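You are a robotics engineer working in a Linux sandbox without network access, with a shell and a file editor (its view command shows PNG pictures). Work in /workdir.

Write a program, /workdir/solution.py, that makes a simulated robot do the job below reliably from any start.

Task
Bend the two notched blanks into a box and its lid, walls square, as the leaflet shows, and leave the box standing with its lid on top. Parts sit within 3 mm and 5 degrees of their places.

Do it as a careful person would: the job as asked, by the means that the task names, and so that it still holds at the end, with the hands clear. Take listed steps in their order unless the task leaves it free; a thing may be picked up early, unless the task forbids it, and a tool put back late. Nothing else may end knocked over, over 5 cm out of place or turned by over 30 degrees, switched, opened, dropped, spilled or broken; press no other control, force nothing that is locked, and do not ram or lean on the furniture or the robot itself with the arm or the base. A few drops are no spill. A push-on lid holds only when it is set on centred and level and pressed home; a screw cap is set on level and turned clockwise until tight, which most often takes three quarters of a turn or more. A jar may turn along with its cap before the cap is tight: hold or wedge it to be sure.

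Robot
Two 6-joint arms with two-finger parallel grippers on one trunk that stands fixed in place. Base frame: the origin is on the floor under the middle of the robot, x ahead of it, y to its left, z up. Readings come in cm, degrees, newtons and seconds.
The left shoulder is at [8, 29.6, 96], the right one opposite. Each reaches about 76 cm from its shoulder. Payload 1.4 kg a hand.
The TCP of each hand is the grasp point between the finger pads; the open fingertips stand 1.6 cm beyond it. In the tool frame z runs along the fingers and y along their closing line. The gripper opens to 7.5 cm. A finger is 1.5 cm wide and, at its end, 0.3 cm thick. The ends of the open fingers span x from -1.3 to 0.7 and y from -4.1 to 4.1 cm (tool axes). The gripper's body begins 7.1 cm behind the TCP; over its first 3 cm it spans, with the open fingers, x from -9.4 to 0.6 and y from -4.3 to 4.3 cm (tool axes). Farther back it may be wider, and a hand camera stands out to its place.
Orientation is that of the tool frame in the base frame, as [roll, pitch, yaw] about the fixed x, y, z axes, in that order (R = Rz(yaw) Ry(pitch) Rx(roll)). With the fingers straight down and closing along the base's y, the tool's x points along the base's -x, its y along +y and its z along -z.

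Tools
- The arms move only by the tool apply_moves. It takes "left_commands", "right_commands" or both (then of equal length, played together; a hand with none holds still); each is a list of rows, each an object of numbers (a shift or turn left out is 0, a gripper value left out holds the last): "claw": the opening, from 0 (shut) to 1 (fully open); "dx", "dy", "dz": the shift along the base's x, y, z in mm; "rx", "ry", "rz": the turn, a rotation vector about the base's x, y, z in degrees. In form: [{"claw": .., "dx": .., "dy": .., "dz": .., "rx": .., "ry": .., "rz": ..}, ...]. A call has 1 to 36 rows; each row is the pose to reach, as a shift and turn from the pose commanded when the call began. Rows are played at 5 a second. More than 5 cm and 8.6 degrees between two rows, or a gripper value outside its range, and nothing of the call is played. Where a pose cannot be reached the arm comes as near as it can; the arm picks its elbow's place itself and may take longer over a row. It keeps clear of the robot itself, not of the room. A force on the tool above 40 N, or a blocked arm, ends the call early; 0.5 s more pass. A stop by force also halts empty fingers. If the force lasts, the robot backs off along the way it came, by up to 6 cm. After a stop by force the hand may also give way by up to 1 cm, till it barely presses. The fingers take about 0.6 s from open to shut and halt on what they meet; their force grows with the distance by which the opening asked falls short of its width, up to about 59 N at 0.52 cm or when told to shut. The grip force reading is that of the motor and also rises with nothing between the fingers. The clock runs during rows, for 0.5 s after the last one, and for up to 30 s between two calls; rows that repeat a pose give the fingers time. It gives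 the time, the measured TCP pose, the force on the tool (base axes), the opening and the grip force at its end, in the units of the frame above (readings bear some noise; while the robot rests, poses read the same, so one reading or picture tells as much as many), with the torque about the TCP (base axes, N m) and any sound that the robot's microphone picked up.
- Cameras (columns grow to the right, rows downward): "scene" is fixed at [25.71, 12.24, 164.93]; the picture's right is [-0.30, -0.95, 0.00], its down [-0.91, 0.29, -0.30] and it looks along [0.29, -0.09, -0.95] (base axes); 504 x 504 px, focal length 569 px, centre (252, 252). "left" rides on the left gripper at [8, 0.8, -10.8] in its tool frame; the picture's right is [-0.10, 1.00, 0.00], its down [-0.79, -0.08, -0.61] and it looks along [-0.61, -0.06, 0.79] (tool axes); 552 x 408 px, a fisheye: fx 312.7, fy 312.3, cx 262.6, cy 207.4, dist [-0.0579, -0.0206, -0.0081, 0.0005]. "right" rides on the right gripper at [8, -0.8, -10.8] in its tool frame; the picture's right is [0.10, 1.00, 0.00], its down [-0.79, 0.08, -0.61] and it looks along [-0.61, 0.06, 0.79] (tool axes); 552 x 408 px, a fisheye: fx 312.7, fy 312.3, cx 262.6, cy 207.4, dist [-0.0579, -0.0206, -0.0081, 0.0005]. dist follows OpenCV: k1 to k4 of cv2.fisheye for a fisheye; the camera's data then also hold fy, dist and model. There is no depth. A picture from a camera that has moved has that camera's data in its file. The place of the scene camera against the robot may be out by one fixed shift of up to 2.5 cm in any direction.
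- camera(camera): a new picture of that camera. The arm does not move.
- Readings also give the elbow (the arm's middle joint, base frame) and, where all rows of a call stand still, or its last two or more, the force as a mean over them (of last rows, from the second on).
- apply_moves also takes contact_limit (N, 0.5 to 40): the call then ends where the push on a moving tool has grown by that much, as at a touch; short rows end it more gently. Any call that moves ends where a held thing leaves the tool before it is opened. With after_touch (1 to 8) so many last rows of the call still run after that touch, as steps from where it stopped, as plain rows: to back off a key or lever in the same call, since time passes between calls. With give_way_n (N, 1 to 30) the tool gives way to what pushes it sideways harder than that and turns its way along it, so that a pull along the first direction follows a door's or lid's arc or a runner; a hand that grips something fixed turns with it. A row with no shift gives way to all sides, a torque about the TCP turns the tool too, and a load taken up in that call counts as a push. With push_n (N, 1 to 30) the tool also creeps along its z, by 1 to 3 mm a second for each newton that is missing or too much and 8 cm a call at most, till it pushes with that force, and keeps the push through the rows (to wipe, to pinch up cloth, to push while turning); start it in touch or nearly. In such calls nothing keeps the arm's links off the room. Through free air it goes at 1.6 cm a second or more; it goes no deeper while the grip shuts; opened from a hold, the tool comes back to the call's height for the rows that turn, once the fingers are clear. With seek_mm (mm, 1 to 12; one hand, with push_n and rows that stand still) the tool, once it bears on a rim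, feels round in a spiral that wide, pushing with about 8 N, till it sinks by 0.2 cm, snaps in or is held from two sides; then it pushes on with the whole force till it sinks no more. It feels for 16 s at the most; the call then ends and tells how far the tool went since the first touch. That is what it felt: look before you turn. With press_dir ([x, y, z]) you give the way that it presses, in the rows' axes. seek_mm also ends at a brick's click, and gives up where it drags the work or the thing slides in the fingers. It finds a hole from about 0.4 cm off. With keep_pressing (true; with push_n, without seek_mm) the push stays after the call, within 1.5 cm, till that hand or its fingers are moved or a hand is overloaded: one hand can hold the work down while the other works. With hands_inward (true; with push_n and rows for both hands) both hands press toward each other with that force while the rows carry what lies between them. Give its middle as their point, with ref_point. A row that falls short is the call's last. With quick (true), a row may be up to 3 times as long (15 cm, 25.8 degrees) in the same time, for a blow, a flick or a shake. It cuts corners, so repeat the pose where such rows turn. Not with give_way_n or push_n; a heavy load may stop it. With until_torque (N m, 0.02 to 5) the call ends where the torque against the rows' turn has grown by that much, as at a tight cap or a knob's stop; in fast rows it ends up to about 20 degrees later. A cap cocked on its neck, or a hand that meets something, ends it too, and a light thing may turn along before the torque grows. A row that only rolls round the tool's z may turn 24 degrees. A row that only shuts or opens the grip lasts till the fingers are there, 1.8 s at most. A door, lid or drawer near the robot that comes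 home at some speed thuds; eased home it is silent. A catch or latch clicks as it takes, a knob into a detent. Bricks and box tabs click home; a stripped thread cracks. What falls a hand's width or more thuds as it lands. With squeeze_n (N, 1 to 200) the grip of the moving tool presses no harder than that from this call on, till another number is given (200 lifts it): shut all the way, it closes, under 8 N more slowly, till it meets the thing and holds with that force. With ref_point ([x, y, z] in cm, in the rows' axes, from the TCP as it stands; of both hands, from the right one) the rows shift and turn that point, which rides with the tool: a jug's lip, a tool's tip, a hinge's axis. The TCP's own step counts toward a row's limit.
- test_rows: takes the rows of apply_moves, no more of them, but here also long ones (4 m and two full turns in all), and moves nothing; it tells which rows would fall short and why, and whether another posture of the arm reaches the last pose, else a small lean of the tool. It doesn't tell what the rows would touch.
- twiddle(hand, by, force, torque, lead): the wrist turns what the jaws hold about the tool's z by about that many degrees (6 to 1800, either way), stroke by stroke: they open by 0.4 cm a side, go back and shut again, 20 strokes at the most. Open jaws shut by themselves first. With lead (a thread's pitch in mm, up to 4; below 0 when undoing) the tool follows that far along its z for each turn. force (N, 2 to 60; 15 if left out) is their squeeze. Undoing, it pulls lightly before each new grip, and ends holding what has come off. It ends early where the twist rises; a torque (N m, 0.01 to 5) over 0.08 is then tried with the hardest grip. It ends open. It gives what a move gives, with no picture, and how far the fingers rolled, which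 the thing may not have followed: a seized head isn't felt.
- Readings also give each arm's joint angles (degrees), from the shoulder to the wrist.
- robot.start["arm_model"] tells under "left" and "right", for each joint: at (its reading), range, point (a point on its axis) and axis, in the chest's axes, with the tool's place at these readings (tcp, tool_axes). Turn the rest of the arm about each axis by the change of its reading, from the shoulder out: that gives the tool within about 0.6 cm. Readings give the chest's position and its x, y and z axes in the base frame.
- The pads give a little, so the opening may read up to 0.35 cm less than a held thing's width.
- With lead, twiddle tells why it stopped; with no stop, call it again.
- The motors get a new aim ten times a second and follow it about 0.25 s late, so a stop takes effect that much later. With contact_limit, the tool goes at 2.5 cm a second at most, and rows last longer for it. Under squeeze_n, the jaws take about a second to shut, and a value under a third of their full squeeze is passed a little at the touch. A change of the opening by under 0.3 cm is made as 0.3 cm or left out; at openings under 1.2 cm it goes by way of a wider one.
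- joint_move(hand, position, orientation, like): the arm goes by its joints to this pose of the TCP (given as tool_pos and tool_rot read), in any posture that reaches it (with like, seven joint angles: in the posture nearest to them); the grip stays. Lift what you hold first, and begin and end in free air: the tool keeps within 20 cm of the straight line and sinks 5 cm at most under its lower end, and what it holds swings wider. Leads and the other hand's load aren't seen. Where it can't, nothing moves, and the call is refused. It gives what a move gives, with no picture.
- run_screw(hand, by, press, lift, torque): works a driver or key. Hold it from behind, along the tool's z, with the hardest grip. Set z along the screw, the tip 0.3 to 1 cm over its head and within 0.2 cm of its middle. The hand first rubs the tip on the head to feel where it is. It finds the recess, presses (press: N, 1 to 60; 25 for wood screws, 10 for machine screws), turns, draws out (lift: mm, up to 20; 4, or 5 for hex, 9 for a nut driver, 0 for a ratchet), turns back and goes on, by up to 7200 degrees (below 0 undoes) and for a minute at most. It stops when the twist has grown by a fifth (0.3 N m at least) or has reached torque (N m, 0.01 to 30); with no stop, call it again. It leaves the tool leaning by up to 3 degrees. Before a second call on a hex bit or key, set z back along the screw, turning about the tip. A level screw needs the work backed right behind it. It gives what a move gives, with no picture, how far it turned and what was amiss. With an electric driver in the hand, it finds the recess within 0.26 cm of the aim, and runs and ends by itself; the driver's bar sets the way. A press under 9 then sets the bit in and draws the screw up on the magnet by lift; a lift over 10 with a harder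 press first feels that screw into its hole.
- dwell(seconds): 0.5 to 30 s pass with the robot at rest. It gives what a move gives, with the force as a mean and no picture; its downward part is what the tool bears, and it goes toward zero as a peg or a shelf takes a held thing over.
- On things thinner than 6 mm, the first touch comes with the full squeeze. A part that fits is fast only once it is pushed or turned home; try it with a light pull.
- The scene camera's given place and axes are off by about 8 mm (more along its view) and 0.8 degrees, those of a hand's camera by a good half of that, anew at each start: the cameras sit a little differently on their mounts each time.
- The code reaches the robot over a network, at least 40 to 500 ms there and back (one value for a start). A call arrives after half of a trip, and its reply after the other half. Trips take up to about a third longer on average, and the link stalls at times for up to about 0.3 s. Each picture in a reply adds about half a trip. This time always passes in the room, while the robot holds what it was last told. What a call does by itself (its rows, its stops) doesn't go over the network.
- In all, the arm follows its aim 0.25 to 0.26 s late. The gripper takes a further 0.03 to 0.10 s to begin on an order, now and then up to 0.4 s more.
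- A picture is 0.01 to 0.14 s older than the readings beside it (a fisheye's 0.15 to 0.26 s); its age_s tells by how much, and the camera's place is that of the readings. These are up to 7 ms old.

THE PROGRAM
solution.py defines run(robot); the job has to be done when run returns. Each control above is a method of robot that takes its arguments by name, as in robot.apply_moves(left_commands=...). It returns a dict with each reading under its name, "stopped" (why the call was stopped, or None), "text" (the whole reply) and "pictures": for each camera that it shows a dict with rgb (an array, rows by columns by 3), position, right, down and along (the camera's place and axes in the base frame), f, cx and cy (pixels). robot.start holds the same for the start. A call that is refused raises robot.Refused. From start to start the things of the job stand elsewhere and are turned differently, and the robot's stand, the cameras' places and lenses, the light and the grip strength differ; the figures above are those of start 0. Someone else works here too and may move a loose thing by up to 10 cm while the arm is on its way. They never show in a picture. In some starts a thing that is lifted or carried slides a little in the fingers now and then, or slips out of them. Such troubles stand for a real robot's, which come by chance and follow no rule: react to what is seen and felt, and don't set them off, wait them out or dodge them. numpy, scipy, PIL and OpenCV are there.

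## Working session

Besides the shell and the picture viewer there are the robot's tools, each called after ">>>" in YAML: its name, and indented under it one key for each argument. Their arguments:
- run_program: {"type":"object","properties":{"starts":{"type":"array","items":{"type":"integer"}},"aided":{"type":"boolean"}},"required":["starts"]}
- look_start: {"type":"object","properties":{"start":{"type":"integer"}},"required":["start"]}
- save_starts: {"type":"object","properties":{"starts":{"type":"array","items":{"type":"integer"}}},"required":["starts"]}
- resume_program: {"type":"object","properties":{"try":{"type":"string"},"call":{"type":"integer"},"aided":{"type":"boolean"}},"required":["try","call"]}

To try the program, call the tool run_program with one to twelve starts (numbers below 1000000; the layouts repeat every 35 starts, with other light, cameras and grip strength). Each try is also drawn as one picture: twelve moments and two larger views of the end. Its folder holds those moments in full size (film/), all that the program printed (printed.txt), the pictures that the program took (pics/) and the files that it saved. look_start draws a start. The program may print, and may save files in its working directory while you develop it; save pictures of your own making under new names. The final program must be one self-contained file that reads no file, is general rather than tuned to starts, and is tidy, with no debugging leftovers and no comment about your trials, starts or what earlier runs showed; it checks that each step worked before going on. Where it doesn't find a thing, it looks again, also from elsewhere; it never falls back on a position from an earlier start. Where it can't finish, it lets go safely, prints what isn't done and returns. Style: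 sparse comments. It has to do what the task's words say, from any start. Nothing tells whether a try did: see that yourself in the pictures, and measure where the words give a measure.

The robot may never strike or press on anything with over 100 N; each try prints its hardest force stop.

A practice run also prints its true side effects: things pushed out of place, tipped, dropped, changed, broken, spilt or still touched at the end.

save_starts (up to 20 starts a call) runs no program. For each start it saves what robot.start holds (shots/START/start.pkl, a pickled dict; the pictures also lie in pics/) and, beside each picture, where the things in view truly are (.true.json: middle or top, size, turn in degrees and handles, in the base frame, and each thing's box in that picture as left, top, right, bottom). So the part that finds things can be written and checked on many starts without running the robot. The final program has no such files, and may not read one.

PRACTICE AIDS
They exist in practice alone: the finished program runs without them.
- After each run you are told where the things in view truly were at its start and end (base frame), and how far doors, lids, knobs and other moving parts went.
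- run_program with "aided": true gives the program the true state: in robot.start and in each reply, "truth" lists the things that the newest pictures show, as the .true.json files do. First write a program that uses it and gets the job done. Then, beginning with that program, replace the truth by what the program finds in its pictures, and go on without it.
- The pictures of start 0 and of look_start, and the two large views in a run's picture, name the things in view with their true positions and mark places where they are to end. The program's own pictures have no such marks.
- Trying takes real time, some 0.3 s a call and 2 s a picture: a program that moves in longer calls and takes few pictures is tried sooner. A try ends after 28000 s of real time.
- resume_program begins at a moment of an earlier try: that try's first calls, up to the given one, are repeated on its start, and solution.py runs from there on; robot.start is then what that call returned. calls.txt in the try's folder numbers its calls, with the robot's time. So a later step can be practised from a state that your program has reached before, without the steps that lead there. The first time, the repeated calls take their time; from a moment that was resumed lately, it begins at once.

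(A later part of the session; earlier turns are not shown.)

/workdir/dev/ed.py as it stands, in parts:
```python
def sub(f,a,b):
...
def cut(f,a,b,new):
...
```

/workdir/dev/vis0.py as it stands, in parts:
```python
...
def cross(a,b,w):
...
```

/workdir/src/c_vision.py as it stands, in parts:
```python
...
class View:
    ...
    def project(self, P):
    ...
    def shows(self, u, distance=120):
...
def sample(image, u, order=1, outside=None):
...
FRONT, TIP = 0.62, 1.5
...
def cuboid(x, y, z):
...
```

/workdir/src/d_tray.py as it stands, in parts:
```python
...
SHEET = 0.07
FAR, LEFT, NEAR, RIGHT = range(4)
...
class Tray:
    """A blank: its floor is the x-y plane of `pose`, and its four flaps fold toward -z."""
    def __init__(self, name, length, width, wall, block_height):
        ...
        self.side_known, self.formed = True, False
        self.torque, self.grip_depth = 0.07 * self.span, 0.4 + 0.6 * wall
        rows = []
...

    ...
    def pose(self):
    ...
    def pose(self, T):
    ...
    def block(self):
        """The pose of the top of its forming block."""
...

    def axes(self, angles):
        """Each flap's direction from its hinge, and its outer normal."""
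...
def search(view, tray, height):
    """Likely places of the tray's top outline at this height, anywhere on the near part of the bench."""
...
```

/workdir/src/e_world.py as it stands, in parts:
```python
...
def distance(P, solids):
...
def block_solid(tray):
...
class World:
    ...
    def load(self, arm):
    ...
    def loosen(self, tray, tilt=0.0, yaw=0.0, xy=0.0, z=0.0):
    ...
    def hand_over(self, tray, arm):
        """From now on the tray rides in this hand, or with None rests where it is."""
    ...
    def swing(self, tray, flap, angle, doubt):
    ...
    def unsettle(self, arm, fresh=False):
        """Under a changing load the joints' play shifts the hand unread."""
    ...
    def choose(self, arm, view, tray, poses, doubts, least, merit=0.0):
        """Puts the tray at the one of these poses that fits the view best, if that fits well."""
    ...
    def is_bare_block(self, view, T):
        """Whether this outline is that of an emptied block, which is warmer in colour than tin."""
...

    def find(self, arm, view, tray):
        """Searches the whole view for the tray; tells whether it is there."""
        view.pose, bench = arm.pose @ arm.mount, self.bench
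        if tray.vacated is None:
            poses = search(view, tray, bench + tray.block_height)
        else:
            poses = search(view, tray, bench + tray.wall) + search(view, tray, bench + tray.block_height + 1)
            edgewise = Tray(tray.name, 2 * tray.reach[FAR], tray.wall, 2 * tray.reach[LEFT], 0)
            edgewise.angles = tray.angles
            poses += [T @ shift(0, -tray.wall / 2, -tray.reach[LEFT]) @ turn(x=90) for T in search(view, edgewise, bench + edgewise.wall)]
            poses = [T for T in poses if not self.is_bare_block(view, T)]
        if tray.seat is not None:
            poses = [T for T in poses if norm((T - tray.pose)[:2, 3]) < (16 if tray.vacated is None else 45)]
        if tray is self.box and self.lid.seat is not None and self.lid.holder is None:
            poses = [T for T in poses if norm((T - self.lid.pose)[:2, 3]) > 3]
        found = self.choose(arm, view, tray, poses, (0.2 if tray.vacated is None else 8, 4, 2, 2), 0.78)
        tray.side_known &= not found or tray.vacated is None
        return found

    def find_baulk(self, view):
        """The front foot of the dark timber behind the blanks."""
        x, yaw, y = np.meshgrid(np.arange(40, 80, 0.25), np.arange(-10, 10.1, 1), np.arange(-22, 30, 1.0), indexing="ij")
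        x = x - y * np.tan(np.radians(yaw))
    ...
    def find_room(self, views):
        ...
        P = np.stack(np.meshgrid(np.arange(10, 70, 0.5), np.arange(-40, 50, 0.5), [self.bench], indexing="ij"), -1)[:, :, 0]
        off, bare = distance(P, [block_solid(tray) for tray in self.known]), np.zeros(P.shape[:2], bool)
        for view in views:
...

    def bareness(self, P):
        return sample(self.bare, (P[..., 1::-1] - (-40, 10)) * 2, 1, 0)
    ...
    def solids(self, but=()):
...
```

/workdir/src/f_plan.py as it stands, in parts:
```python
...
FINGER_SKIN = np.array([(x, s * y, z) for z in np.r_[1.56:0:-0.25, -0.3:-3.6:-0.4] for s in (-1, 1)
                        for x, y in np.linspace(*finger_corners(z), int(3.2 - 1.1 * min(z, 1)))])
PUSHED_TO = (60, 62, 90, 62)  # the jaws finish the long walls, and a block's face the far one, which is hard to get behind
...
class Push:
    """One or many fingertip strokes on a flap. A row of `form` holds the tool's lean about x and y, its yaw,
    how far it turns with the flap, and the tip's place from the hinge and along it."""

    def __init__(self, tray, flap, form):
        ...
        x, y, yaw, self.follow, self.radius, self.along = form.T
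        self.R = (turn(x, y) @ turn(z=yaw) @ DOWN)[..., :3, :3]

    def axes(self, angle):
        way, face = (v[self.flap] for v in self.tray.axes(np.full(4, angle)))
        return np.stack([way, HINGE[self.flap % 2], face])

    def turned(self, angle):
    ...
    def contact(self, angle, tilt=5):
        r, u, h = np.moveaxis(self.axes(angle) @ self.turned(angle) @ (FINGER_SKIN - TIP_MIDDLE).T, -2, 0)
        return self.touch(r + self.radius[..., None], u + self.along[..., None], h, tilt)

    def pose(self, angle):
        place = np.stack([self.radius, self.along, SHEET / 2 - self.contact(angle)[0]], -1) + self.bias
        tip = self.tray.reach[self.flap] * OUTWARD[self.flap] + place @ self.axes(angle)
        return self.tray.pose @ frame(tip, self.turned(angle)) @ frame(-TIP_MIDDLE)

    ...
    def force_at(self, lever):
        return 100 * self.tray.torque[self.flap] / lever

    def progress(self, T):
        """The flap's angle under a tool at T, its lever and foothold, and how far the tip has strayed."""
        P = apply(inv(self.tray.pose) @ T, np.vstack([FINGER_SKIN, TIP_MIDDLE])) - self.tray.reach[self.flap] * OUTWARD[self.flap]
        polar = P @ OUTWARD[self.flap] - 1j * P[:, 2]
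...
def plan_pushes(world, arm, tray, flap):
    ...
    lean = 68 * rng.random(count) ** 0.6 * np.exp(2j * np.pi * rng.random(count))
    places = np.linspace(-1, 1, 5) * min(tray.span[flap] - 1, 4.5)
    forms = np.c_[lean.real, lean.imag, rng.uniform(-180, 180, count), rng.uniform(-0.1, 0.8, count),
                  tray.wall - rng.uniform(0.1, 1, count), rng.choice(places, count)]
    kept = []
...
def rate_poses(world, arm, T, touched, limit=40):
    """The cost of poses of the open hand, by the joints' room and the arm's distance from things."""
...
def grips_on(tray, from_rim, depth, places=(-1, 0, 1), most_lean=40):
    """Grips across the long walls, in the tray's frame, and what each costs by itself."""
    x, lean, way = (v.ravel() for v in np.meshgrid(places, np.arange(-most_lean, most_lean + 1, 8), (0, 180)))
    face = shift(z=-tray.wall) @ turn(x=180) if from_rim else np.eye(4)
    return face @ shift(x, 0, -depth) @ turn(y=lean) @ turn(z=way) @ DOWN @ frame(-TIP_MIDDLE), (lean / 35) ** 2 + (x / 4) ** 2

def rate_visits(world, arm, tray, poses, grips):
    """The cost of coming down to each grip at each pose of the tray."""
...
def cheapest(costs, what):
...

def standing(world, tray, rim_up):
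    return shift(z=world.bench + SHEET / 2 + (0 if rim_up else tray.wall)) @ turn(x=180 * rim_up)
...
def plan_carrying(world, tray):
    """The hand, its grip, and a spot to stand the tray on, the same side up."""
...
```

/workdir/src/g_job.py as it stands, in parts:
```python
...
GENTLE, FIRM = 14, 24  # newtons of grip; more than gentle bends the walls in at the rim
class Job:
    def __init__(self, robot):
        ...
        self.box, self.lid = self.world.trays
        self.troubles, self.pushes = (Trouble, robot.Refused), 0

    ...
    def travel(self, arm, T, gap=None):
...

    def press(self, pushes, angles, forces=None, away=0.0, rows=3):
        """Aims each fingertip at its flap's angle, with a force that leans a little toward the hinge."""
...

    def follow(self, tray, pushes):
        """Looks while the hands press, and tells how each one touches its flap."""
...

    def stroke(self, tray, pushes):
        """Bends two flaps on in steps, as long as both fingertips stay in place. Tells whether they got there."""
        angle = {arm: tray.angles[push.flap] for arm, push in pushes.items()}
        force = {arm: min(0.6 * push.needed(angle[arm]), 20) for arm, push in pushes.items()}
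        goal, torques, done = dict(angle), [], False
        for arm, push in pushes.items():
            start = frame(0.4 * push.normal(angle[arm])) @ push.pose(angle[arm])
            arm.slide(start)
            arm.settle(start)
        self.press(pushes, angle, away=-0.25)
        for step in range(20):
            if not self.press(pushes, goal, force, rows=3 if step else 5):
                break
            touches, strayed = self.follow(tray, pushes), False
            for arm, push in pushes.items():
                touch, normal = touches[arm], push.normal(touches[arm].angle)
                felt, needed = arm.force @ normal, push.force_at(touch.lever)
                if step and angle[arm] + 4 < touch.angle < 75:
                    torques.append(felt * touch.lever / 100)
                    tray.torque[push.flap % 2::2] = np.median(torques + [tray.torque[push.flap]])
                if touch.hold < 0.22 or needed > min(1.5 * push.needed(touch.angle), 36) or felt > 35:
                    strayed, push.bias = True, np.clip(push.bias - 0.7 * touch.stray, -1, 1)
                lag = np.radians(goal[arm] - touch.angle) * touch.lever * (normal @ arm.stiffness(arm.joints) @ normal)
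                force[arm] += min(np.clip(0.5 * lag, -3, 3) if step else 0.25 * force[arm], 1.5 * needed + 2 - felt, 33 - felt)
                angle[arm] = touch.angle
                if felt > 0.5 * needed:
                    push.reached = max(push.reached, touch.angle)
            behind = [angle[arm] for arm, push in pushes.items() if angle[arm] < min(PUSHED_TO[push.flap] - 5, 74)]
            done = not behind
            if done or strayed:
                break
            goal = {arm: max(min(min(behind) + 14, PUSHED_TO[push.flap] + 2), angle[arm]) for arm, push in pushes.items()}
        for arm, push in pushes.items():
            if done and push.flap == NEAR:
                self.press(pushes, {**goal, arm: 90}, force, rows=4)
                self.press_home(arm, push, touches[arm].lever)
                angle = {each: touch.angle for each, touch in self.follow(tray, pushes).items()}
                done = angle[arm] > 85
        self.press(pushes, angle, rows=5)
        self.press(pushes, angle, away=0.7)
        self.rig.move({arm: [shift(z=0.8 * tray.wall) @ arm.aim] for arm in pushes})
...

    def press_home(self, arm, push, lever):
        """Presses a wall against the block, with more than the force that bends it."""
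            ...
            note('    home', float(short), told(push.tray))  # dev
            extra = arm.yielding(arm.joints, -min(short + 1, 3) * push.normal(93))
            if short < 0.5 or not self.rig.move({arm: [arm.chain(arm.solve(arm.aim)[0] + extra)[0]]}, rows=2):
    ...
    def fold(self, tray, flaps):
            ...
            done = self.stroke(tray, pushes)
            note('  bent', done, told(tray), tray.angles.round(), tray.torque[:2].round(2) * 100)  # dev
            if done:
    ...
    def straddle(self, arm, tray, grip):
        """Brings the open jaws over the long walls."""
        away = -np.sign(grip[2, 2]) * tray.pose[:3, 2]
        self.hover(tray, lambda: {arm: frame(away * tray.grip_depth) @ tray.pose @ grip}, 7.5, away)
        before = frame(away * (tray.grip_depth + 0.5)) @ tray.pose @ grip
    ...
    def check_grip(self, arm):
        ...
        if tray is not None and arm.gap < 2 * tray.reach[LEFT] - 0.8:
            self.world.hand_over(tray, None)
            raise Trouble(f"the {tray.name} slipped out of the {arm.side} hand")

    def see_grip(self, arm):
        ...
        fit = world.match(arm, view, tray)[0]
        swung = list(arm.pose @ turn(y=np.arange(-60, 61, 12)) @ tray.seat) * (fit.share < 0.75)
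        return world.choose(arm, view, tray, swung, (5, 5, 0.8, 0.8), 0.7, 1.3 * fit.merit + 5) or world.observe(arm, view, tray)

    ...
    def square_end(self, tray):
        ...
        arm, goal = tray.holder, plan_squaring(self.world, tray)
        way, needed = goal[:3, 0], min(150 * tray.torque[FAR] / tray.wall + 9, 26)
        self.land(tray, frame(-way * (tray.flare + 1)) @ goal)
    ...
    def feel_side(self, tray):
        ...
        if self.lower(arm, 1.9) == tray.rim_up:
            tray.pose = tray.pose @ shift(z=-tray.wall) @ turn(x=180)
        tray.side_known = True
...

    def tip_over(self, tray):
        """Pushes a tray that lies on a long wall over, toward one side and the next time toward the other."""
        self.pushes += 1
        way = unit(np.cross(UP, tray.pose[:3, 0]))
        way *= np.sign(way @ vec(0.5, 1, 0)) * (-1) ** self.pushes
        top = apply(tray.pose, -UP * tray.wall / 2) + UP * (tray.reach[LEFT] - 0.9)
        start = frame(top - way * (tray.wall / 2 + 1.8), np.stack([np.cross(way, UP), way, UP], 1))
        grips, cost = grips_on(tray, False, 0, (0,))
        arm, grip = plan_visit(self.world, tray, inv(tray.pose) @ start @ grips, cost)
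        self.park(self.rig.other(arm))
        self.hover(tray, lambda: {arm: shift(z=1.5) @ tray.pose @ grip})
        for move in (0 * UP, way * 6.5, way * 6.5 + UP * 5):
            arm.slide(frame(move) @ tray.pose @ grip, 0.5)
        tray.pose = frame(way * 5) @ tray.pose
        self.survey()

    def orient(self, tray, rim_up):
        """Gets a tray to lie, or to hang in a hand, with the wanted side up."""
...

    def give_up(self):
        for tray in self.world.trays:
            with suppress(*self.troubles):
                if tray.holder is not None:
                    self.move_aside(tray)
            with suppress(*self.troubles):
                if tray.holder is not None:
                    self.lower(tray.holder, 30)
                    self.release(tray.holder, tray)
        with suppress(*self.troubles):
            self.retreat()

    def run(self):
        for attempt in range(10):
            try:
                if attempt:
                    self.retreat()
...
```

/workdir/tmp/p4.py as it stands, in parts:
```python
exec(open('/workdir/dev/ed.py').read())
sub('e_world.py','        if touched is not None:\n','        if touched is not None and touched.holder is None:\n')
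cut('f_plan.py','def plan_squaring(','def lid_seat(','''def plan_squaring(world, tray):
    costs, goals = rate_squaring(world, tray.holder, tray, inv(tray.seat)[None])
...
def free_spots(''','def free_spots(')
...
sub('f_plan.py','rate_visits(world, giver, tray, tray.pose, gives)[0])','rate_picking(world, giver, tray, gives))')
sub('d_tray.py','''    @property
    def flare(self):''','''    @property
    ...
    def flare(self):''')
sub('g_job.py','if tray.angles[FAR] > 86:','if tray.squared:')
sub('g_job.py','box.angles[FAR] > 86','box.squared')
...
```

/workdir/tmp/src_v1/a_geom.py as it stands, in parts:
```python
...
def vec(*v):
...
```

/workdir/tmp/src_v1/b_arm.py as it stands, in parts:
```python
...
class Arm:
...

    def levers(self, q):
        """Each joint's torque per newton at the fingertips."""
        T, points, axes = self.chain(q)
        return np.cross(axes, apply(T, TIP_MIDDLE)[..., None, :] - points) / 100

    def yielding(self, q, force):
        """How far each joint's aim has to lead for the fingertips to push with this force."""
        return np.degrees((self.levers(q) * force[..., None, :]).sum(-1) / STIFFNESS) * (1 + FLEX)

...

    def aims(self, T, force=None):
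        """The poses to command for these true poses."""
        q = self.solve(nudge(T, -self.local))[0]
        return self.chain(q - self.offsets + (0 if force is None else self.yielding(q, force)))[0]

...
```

```bash
cd /workdir && cp -r src tmp/src_v2 && cat > tmp/edit.py <<'F'
exec(open('/workdir/dev/ed.py').read())
# --- strokes
sub('d_tray.py','0.07 * self.span, 0.4','6.8 * self.span, 0.4')
sub('d_tray.py','self.torque, self.grip_depth = 6.8 * self.span, 0.4 + 0.6 * wall','self.torque = 6.8 * self.span  # N cm that bend each flap, about\n        self.grip_depth = 0.4 + 0.6 * wall')
sub('f_plan.py','return 100 * self.tray.torque[self.flap] / lever','return self.tray.torque[self.flap] / lever')
sub('g_job.py','min(150 * tray.torque[FAR] / tray.wall + 9, 26)','min(1.5 * tray.torque[FAR] / tray.wall + 9, 26)')
sub('g_job.py',", tray.angles.round(), tray.torque[:2].round(2) * 100)",", tray.angles.round(), *[p.bias[:2] for p in pushes.values()])")
sub('b_arm.py','''    def levers(self, q):
        """Each joint's torque per newton at the fingertips."""
        T, points, axes = self.chain(q)
        return np.cross(axes, apply(T, TIP_MIDDLE)[..., None, :] - points) / 100

    def yielding(self, q, force):
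        """How far each joint's aim has to lead for the fingertips to push with this force."""
        return np.degrees((self.levers(q) * force''','''    def levers(self, q, at=TIP_MIDDLE):
        """Each joint's torque per newton at this point of the tool."""
        T, points, axes = self.chain(q)
        return np.cross(axes, apply(T, at)[..., None, :] - points) / 100

    def yielding(self, q, force, at=TIP_MIDDLE):
        """How far each joint's aim has to lead for the tool to push with this force."""
        return np.degrees((self.levers(q, at) * force''')
sub('b_arm.py','def aims(self, T, force=None):','def aims(self, T, force=0 * UP, at=TIP_MIDDLE):')
sub('b_arm.py','(0 if force is None else self.yielding(q, force))','self.yielding(q, force, at)')
sub('f_plan.py',"and the tip's place from the hinge and along it.","and the touching point's place from the hinge and along it.")
sub('f_plan.py','''@ DOWN)[..., :3, :3]

    def axes''','''@ DOWN)[..., :3, :3]
        ends = FINGER_SKIN[FINGER_SKIN[:, 2] > TIP]
        low = np.exp(-self.axes(30)[2] @ self.turned(30) @ (ends - TIP_MIDDLE).T / 0.15)
        self.tip = low @ ends / low.sum(-1, keepdims=True)

    def axes''')
sub('f_plan.py','@ (FINGER_SKIN - TIP_MIDDLE).T, -2, 0)','@ (FINGER_SKIN.T - self.tip[..., None]), -2, 0)')
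sub('f_plan.py','''    def pose(self, angle):
        place = np.stack([self.radius, self.along, SHEET / 2 - self.contact(angle)[0]], -1) + self.bias''','''    def pose(self, angle, off=0 * UP):
        place = np.stack([self.radius, self.along, SHEET / 2 - self.contact(angle)[0]], -1) + off''')
sub('f_plan.py','self.turned(angle)) @ frame(-TIP_MIDDLE)','self.turned(angle)) @ frame(-self.tip)')
sub('f_plan.py','np.vstack([FINGER_SKIN, TIP_MIDDLE])','np.vstack([FINGER_SKIN, self.tip])')
sub('f_plan.py','min(tray.span[flap] - 1, 4.5)','min(tray.span[flap] - 1.3, 4.5)')
sub('f_plan.py','tray.wall - rng.uniform(0.1, 1, count)','tray.wall - rng.uniform(0.3, 1, count)')
cut('g_job.py','    def press(self','    def follow(','''    def press(self, pushes, angles, forces, rows=3):
        """Aims each fingertip at its flap's angle, with a force that leans a little toward the hinge."""
        return self.rig.move({arm: [arm.aims(push.pose(angles[arm], push.bias), -forces[arm] * push.normal(angles[arm] + 5), push.tip)]
                              for arm, push in pushes.items()}, rows=rows)

''')
cut('g_job.py','    def stroke(self','    def press_home(','''    def stroke(self, tray, pushes):
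        """Bends two flaps on in steps, as long as both fingertips stay in place. Tells whether they got there."""
        angle = {arm: tray.angles[push.flap] for arm, push in pushes.items()}
        force = {arm: min(0.7 * push.needed(angle[arm]), 20) for arm, push in pushes.items()}
        goal, slipped, done = dict(angle), [], False
        for arm, push in pushes.items():
            push.bias, push.reached = push.bias / 2, angle[arm]
            arm.slide(push.pose(angle[arm], 0.4 * UP))
            arm.settle(push.pose(angle[arm], 0.4 * UP))
        self.rig.move({arm: [arm.aims(push.pose(angle[arm], -0.25 * UP))] for arm, push in pushes.items()}, rows=3)
        for step in range(20):
            if not self.press(pushes, goal, force, rows=3 if step else 5):
                break
            touches, strayed, stride = self.follow(tray, pushes), False, 14
            for arm, push in pushes.items():
                touch, normal = touches[arm], push.normal(touches[arm].angle)
                felt, needed = arm.force @ normal, push.force_at(touch.lever)
                slipped += [arm] * int(touch.hold < 0)
                strayed |= touch.hold < 0.2 or needed > min(1.6 * push.needed(touch.angle), 36) or felt > 35
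                push.bias = np.clip(push.bias - 0.6 * np.clip(touch.stray - np.clip(touch.stray, -0.08, 0.08), -0.6, 0.6), -1, 1)
                more = np.clip(0.5 * np.radians(goal[arm] - touch.angle) * touch.lever * (normal @ arm.stiffness(arm.joints) @ normal), -3, 3)
                if not step or touch.angle < min(angle[arm] + 3, goal[arm] - 5):
                    more, stride = max(more, 2, 0.2 * force[arm] * (not step)), 9
                force[arm] += min(more, 1.5 * needed + 3 - felt, 33 - felt)
                angle[arm] = touch.angle
                if felt > 0.7 * needed:
                    push.reached = max(push.reached, touch.angle)
            behind = [angle[arm] for arm, push in pushes.items() if angle[arm] < min(PUSHED_TO[push.flap] - 5, 74)]
            done = not behind and not slipped
            if done or strayed:
                break
            goal = {arm: max(min(min(behind) + stride, PUSHED_TO[push.flap] + 2), angle[arm]) for arm, push in pushes.items()}
        for arm, push in pushes.items():
            if done and push.flap == NEAR:
                self.press(pushes, {**goal, arm: 90}, force, rows=4)
                self.press_home(arm, push, touches[arm].lever)
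                angle = {each: touch.angle for each, touch in self.follow(tray, pushes).items()}
                done = angle[arm] > 85
        self.let_up(pushes, angle, slipped)
        for arm, push in pushes.items():
            self.world.swing(tray, push.flap, *((91, 2.5) if done and push.flap == NEAR else (angle[arm], 20 if slipped else 7)))
            self.world.unsettle(arm, fresh=True)
        self.world.loosen(tray, yaw=2, xy=0.4)
        return done

    def let_up(self, pushes, angles, slipped):
        """Takes the fingers off the flaps; one that has slipped off backs out along itself, so as not to lift the blank."""
        paths = {}
        for arm, push in pushes.items():
            off, up = (-arm.pose[:3, 2],) * 2 if arm in slipped else (push.normal(angles[arm]), UP)
            paths[arm] = arm.aims(frame([0 * UP, 0.7 * off, 0.7 * off + 0.8 * push.tray.wall * up]) @ arm.pose)
        self.rig.move(paths, rows=4)

''')
sub('g_job.py','-min(short + 1, 3) * push.normal(93))','-min(short + 1, 3) * push.normal(93), push.tip)')
sub('g_job.py','''        swung = list(arm.pose @ turn(y=np.arange(-60, 61, 12)) @ tray.seat) * (fit.share < 0.75)
''','''        swung = arm.pose @ turn(y=np.arange(-60, 61, 12)) @ tray.seat if fit.share < 0.75 else []
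''')
F
python3 tmp/edit.py; grep -n " \* (" src/*.py | grep -E "\] \* \(|\) \* \(.*(not|is|<|>)" | cut -c1-200; cat tmp/t3s.sh; time tmp/t3s.sh e
```

```text
src/b_arm.py:72:        wrist = P[5] + A[5] * ((P[4] - P[5]) @ A[5])
src/b_arm.py:172:            commands = {arm.side + "_commands": [dict(zip(ROW_KEYS, (between(arm.aim, T) * (1, 1, 1, 10, 10, 10)).tolist()), **claw)
src/e_world.py:154:        for each, sign in [(arm, -1)] + [(tray.holder, 1)] * (tray.holder is not None):
src/e_world.py:277:            fixed += [block_solid(tray)] * (tray not in but or tray.vacated is not None) + sheet_solids(tray) * (tray not in but)
src/f_plan.py:29:        return rot(HINGE[self.flap] * (self.follow * angle)[..., None]) @ self.R
src/f_plan.py:277:            cost += 2 * lack(np.maximum(world.margin(meet[:, :3, 3] * (1, 1, 0) + UP * world.bench), 0), 8)
src/g_job.py:172:                    more, stride = max(more, 2, 0.2 * force[arm] * (not step)), 9
src/g_job.py:251:        lead = shift(y=0.25 * np.sign(out[k, 0] - out[k, 1]) * (tray.angles[LONG].max() > 84), z=-min(1.3, depths[-1] - depths[k] + 0.4))
src/g_job.py:308:            step = UP * (2 - clear) - np.sign(tray.pose[2, 0]) * tray.pose[:3, 0] * (1, 1, 0)  # toward the end that has hooked
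cd /workdir; python3 tmp/t3.py $1 > tmp/t3b.txt
python3 - <<'F'
import re
for l in open('/workdir/tmp/t3b.txt'):
    if l.startswith('plan'):
        c=re.search(r'\[(.*?)\]',l)[1].split(); m=re.findall(r' m (\S+)',l); n=re.findall(r' N (\S+)',l)
        print('| %s %s g%s m%s,%s N%s'%(c[0],c[1],c[2],m[0],m[1],max(int(x) for v in n for x in v.split('/'))),end=' ')
    elif l.startswith('FAIL'): print('| FAIL',end=' ')
    else: print('\n'+l.split()[0],l.split()[-1],end=' ')
Fbash: tmp/t3s.sh: Permission denied

real	0m0.000s
user	0m0.000s
sys	0m0.000s
```

```bash
cd /workdir && time bash tmp/t3s.sh e; grep -A2 "^1 " tmp/t3b.txt | cut -c1-200
```

```text
0 9s | 3.9 2.7 g4.6 m18,30 N7 | 3.3 4.6 g3.1 m30,16 N12 
1 9s | 3.9 2.7 g2.8 m16,30 N7 | 6.4 3.6 g3.2 m16,30 N13 
2 11s | 3.6 2.6 g5. m16,30 N7 | 3.4 4.9 g5. m30,18 N13 
3 9s | 3.9 3.1 g2.8 m18,16 N7 | 3.4 3.7 g8.8 m30,24 N12 
4 8s | 3.7 2.8 g4.8 m22,30 N7 | 4.9 3.6 g3.1 m16,28 N12 
5 9s | 3.9 2.8 g4. m16,30 N7 | 6.1 3.4 g3.3 m10,30 N12 
6 10s | 2.7 3.8 g3.2 m30,24 N7 | 3.6 7.8 g3. m30,8 N12 
7 10s | 2.8 4.6 g3.6 m30,18 N7 | 3.4 4.2 g3.5 m30,18 N13 
8 9s | 2.8 4.5 g6.9 m30,24 N7 | 3.2 4.2 g5.4 m30,28 N12 
9 9s | 3.5 2.9 g11.3 m28,30 N7 | 9.8 3.5 g4.6 m8,30 N14 
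10 10s | 4.2 2.7 g6.9 m20,30 N7 | 3.5 4. g3.9 m22,24 N12 
11 9s | 2.7 3.3 g6.7 m30,26 N7 | 4.2 3.6 g3.6 m24,30 N12 
12 9s | 5.1 2.6 g3. m12,30 N7 | 3.5 5.4 g3.3 m30,16 N13 
13 8s | 3.6 2.6 g3.3 m30,30 N7 | 3.5 3.7 g4.6 m30,30 N12 
14 9s | 2.8 3.7 g7. m30,26 N7 | 3.9 3.6 g7.3 m30,30 N12 
15 9s | 2.7 3.3 g8.8 m30,30 N7 | 3.2 4.4 g4.4 m30,26 N12 
16 8s | 3.4 2.7 g5.7 m30,26 N7 | 3.6 4.5 g2.9 m18,18 N13 
17 10s | 2.8 3.9 g5.8 m30,20 N7 | 3.3 3.8 g7.4 m30,30 N13 
18 9s | 3. 3.7 g3.1 m30,24 N7 | 3.5 7.1 g4. m30,8 N12 
19 9s | 4.1 3.3 g2.9 m16,16 N7 | 4.1 3.5 g6.4 m18,30 N12 
20 10s | 3.8 4.9 g3.3 m18,18 N7 | 4.7 3.5 g7.1 m20,30 N12 
21 7s | 3.6 3.1 g15.4 m30,30 N7 | 5.3 3.5 g5.5 m24,30 N12 1 ((45.3, 11.1, 1), (51.1, -10, 30)) 9s
plan box [3.9 2.7 2.8] 0 [8.3, -8.7, 84.7, 0.1, 2.9, 0.0] N 6/6 m 16 2 [6.5, -21.7, 104.3, 0.2, 2.9, 0.0] N 6/7 m 30
plan lid [6.4 3.6 3.2] 0 [-31.6, -36.8, -10.2, 0.5, 1.6, 0.8] N 12/12 m 16 2 [-18.8, -10.6, -96.5, 0.4, 1.7, 0.8] N 11/13 m 30
real	1m48.155s
user	3m11.268s
sys	0m4.355s
```

```bash
cd /workdir && cat > tmp/edit.py <<'F'
exec(open('/workdir/dev/ed.py').read())
cut('e_world.py','    def find(self','    def find_baulk','''    def find(self, arm, view, tray):
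        """Searches the whole view for the tray; tells whether it is there."""
        view.pose, bench = arm.pose @ arm.mount, self.bench
        if tray.vacated is None:
            poses = search(view, tray, bench + tray.block_height)
        else:
            tops = search(view, tray, bench + tray.wall) + search(view, tray, bench + tray.block_height + 1)
            sides = [tray.rim_up] if tray.side_known else [False, True]
            poses = [T @ tray.face(side) for T in tops if not self.is_bare_block(view, T) for side in sides]
            edgewise = Tray(tray.name, 2 * tray.reach[FAR], tray.wall, 2 * tray.reach[LEFT], 0)
            edgewise.angles = tray.angles
            poses += [T @ way @ shift(0, -tray.wall / 2, -tray.reach[LEFT]) @ turn(x=90)
                      for T in search(view, edgewise, bench + edgewise.wall) for way in BOTH_WAYS]
            if not tray.squared:
                poses += [T @ turn(z=180) for T in poses]
        if tray.seat is not None:
            poses = [T for T in poses if norm((T - tray.pose)[:2, 3]) < (16 if tray.vacated is None else 45)]
        if tray is self.box and self.lid.seat is not None and self.lid.holder is None:
            poses = [T for T in poses if norm((T - self.lid.pose)[:2, 3]) > 3]
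        return self.choose(arm, view, tray, poses, (0.2 if tray.vacated is None else 8, 4, 2, 2), 0.78)

''')
sub('d_tray.py','''    def axes(self, angles):''','''    def face(self, rim):
        """The frame of its floor or of its rim, with z pointing away from the tray."""
        return shift(z=-self.wall) @ turn(x=180) if rim else np.eye(4)

    def axes(self, angles):''')
sub('f_plan.py','''    face = shift(z=-tray.wall) @ turn(x=180) if from_rim else np.eye(4)
    return face @ shift(x, 0, -depth) @ turn(y=lean) @ turn(z=way) @ DOWN @ frame(-TIP_MIDDLE), (lean / 35) ** 2 + (x / 4) ** 2''',
'''    grips = tray.face(from_rim) @ shift(x, 0, -depth) @ turn(y=lean) @ turn(z=way) @ DOWN @ frame(-TIP_MIDDLE)
    return grips, (lean / 35) ** 2 + (x / 4) ** 2''')
sub('g_job.py','tray.pose = tray.pose @ shift(z=-tray.wall) @ turn(x=180)','tray.pose = tray.pose @ tray.face(True)')
sub('g_job.py','''            self.world.hand_over(tray, None)
            raise Trouble(f"the {tray.name} slipped''','''            self.world.hand_over(tray, None)
            tray.side_known = False
            raise Trouble(f"the {tray.name} slipped''')
cut('e_world.py','        off, bare = distance(P','    def bareness','''        off = distance(P, [block_solid(tray) for tray in self.known])
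        bare = np.zeros(P.shape[:2], bool) if self.bare is None else self.bare > 0
        for view in views:
            u = view.project(P)
            seen = view.shows(u)
            around = seen & (off > 3) & (off < 9)
            if around.sum() > 200:
                light, warmth = np.log(sample(view.grey, u) + 10), sample(view.warmth, u)
                bare |= seen & (np.abs(light - np.median(light[around])) < 0.28) & (np.abs(warmth - np.median(warmth[around])) < 0.13)
        bare = cv2.medianBlur(bare.astype("u1"), 3)
        self.bare = cv2.distanceTransform(np.pad(bare[1:-1, 1:-1], 1), cv2.DIST_L2, 5) / 2

''')
sub('g_job.py','''        """Brings the open jaws over the long walls."""
        away = -np.sign(grip[2, 2]) * tray.pose[:3, 2]
''','''        """Brings the open jaws over the tray."""
        axis = 1 + np.abs(grip[1:3, 2]).argmax()
        away = -np.sign(grip[axis, 2]) * tray.pose[:3, axis]
''')
cut('g_job.py','    def tip_over','    def orient','''    def tip_over(self, tray):
        """Pinches a tray that lies on a long wall, and leans it over until it falls flat."""
        arm, grip, leant = plan_tipping(self.world, tray)
        self.park(self.rig.other(arm))
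        self.straddle(arm, tray, grip)
        arm.jaws(0, GENTLE / 2)
        arm.slide(shift(z=2) @ arm.pose)
        arm.slide(leant @ grip)
        arm.jaws(tray.wall + 1.5)
        arm.slide(arm.pose @ shift(z=-tray.grip_depth - 2))
        tray.pose, tray.side_known = leant, False
        self.retreat()
        self.survey()

''')
sub('g_job.py','self.troubles, self.pushes = (Trouble, robot.Refused), 0','self.troubles = Trouble, robot.Refused')
sub('f_plan.py','''def standing(world''','''def plan_tipping(world, tray):
    """For a tray on its side: the hand, its grip from floor to rim, and the tray's pose when leant over."""
    up = np.sign(tray.pose[2, 1])
    top, foot = shift(0, vec(up, -up) * tray.reach[LEFT], -tray.wall / 2)
    grips, cost = grips_on(tray, False, tray.grip_depth)
    grips = top @ turn(x=-90 * up) @ grips
    leant = shift(z=0.4 * tray.wall + 0.6) @ tray.pose @ foot @ turn(x=vec(-58, 58)) @ inv(foot)
    landing = apply(leant @ top, cuboid((-6, 6), (0, 2 * up), (0, 0))) * (1, 1, 0) + UP * world.bench
    free = np.minimum(world.bareness(landing) + 1, distance(landing, world.solids([tray])))
    cost = cost + 8 * lack(np.maximum(free, 0), 3).max(-1)[:, None]
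    costs = [cost + rate_visits(world, arm, tray, tray.pose, grips) + rate_poses(world, arm, leant[:, None] @ grips, tray)
             + 99 * (world.load(arm) is not None) for arm in world.rig.arms]
    i, j, k = cheapest(costs, f"tip the {tray.name} over")
    return world.rig.arms[i], grips[k], leant[j]


def standing(world''')
cut('g_job.py','    def give_up','    def run(self)','''    def give_up(self):
        """Puts down what the hands hold: on a free spot, or else on its block."""
        for tray in self.world.trays:
            arm = tray.holder
            with suppress(*self.troubles):
                if arm is not None:
                    self.set_down(tray, plan_carrying(self.world, tray)[2])
            with suppress(*self.troubles):
                if tray.holder is not None:
                    self.travel(arm, frame(tray.block[:3, 3] + 8 * UP) @ turn(y=-12) @ DOWN)
                    self.lower(arm, 13)
                    self.release(arm, tray)
        with suppress(*self.troubles):
            self.retreat()

''')
F
python3 tmp/edit.py && dev/build.sh && python3 tmp/t4.py | cut -c1-220
```

```text
0 4s 4.7 | 11.7 | r x-1 l40 | 1.3 | SQ [34.  9.] 18 | 4.6 | 9.1 | 5.4 | 3.3 | SQ [33. -5.] 2 | 1.6
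1 4s 3.6 | 9.9 | l x1 l8 | 0.6 | SQ [45. 21.] -89 | 3.2 | 8.3 | 3.8 | 2.0 | SQ [ 39. -17.] 30 | 1.6
2 5s 3.3 | 10.3 | l x1 l32 | 0.9 | SQ [34. 16.] -76 | 4.4 | 8.3 | 3.4 | 1.7 | SQ [ 23. -10.] -11 | 1.6
3 4s 3.0 | 10.2 | l x1 l0 | 1.2 | SQ [50. 29.] -108 | 5.3 | 12.3 | 5.3 | 3.6 | SQ [51.  8.] -128 | FAIL no clear way to carry the lid to the box
4 3s 4.4 | 15.5 | l x1 l8 | 0.6 | SQ [49. 25.] -83 | 4.4 | 18.2 | 5.2 | 3.3 | SQ [34.  2.] 2 | 1.6
5 3s 6.1 | 15.2 | r x-1 l40 | 3.5 | SQ [34. 12.] -5 | 6.1 | 10.3 | 7.0 | 3.9 | SQ [38. -8.] 10 | 1.6
6 4s 2.8 | 10.0 | r x-1 l24 | 1.8 | SQ [28. 12.] -15 | 2.8 | 5.7 | 3.9 | 1.8 | SQ [34. -2.] -12 | 1.6
7 3s 6.9 | 13.9 | l x1 l24 | 1.1 | SQ [51. 16.] -107 | 5.0 | 9.9 | 5.5 | 3.6 | SQ [38. 10.] -17 | 1.6
8 3s 5.2 | 12.4 | l x0 l24 | 1.1 | SQ [49. 21.] -104 | 5.9 | 12.3 | 5.7 | 3.5 | SQ [34. -4.] -14 | 1.6
9 4s 2.7 | 8.5 | l x1 l8 | 0.2 | SQ [36. 16.] 26 | 2.6 | 7.0 | 3.9 | 1.8 | SQ [38. -4.] 12 | 1.6
10 3s 6.9 | 14.2 | r x0 l40 | 1.4 | SQ [41. -4.] 23 | 6.4 | 11.4 | 7.7 | 4.0 | SQ [41. -4.] 23 | 1.6
11 4s 5.4 | 12.6 | r x1 l16 | 1.8 | SQ [28.  3.] -16 | 4.7 | 9.9 | 6.1 | 4.8 | SQ [28.  3.] -16 | 1.6
12 4s 2.3 | 8.8 | r x1 l32 | 0.6 | SQ [30.  8.] 11 | 2.1 | 6.6 | 3.4 | 1.5 | SQ [31. -1.] -10 | 1.6
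13 4s 3.7 | 15.7 | r x-1 l40 | 2.9 | SQ [30. 16.] 3 | 3.6 | 8.8 | 4.5 | 2.8 | SQ [35. -2.] 53 | 1.6
14 4s 4.1 | 10.6 | l x0 l24 | 0.7 | SQ [36. 22.] -32 | 3.2 | 9.6 | 4.9 | 3.0 | SQ [ 34. -17.] 33 | 1.6
15 4s 4.0 | 14.8 | l x0 l0 | 0.3 | SQ [30. 26.] -36 | 3.9 | 19.4 | 4.1 | 2.6 | SQ [27.  3.] -3 | 1.6
16 4s 5.7 | 12.8 | r x1 l32 | 2.2 | SQ [31. -4.] 18 | 4.8 | 9.1 | 5.5 | 3.8 | SQ [ 31. -22.] 24 | 1.6
17 5s 2.7 | 7.4 | l x0 l8 | 0.2 | SQ [23. 14.] -21 | 3.1 | 6.8 | 3.3 | 1.7 | SQ [21. -3.] -38 | 1.6
18 4s 2.4 | 8.9 | l x0 l16 | 1.4 | SQ [28. 20.] -21 | 3.5 | 9.4 | 5.7 | 3.8 | SQ [28. 20.] -21 | 1.6
19 4s 3.1 | 8.1 | l x0 l8 | 0.1 | SQ [30. 22.] -20 | 2.3 | 6.7 | 3.3 | 1.6 | SQ [ 30. -11.] 26 | 1.6
20 4s 4.2 | 10.4 | l x0 l8 | 0.1 | SQ [40. 32.] -35 | 3.9 | 9.5 | 4.7 | 2.5 | SQ [41. -7.] 30 | 1.6
21 4s 1.9 | 6.5 | l x1 l8 | 0.1 | SQ [41. 15.] 35 | 1.9 | 5.5 | 4.3 | 2.6 | SQ [ 40. -25.] 35 | 1.6
```

>>> run_program:
  starts: [1]
  aided: true

```text
start 1: the program ran to its end; ended at 1098 s after 576 calls; force stops 1, the hardest at 45 N; side effects: none; picture: runs/030_start1/film.png
truly, at the start (base frame, cm): 
truly, at the end (base frame, cm): wide box blank middle [44.8, 8.7, 76.0], turned -24.0 degrees; narrow lid blank middle [51.9, -11.8, 79.0], turned 29.0 degrees; square steel offcut middle [41.6, -54.7, 76.2], turned 174.0 degrees; second end box flap middle [38.4, 11.6, 77.8], turned to 90.9 degrees (shut 0.0, open 90.0); square steel offcut middle [41.3, -57.2, 76.1], turned 104.0 degrees; second end lid flap middle [45.6, -15.3, 77.9], turned to 90.1 degrees (shut 0.0, open 90.0); square steel offcut middle [44.7, -56.1, 76.2], turned 148.0 degrees; square steel offcut middle [47.9, -54.0, 76.3], turned 160.0 degrees; first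 long box flap middle [45.8, 11.1, 77.8], turned to 93.5 degrees (shut 0.0, open 90.0); square steel offcut middle [41.5, -60.4, 76.3], turned 118.0 degrees; small tapping hammer middle [48.6, -27.7, 76.9], turned -170.0 degrees; square steel offcut middle [49.7, -55.8, 76.2], turned 137.0 degrees; square steel offcut middle [46.5, -58.5, 76.0], turned 111.0 degrees; second long box flap middle [43.7, 6.3, 77.8], turned to 92.3 degrees (shut 0.0, open 90.0); square steel offcut middle [40.5, -64.7, 76.1], turned 143.0 degrees; first long lid flap middle [53.3, -14.4, 77.9], turned to 88.9 degrees (shut 0.0, open 90.0)
truly, parts that move: second long lid flap turns from 0 (shut) to 90 (open) degrees: 0 at the start, 0 to 88.8 on the way, 88.8 at the end; first long lid flap turns from 0 (shut) to 90 (open) degrees: 0 at the start, 0 to 88.9 on the way, 88.9 at the end; first end lid flap turns from 0 (shut) to 90 (open) degrees: 0 at the start, 0 to 78.3 on the way, 78.3 at the end; second end lid flap turns from 0 (shut) to 90 (open) degrees: 0 at the start, 0 to 90.1 on the way, 90.1 at the end; first long box flap turns from 0 (shut) to 90 (open) degrees: 90.5 at the start, 90.5 to 93.5 on the way, 93.5 at the end; first end box flap turns from 0 (shut) to 90 (open) degrees: 67.6 at the start, 67.6 to 91.1 on the way, 91 at the end; second end box flap turns from 0 (shut) to 90 (open) degrees: 90.9 at the start, 90.8 to 90.9 on the way, 90.9 at the end; second long box flap turns from 0 (shut) to 90 (open) degrees: 89.2 at the start, 89.2 to 92.4 on the way, 92.3 at the end
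Looking again: the far wall of the box is not square.
Looking again: the far wall of the box is not square.
Looking again: the box slipped out of the left hand.
Looking again: lost sight of the box.
Looking again: the left arm was stopped on its way.
Looking again: the right hand missed the box.
Looking again: the right hand missed the box.
Looking again: the right hand missed the box.
Looking again: the right hand missed the box.
Looking again: the box slipped out of the right hand.
Not done: the walls of the lid are not all bent square; the lid is not seen to be on the standing box
```

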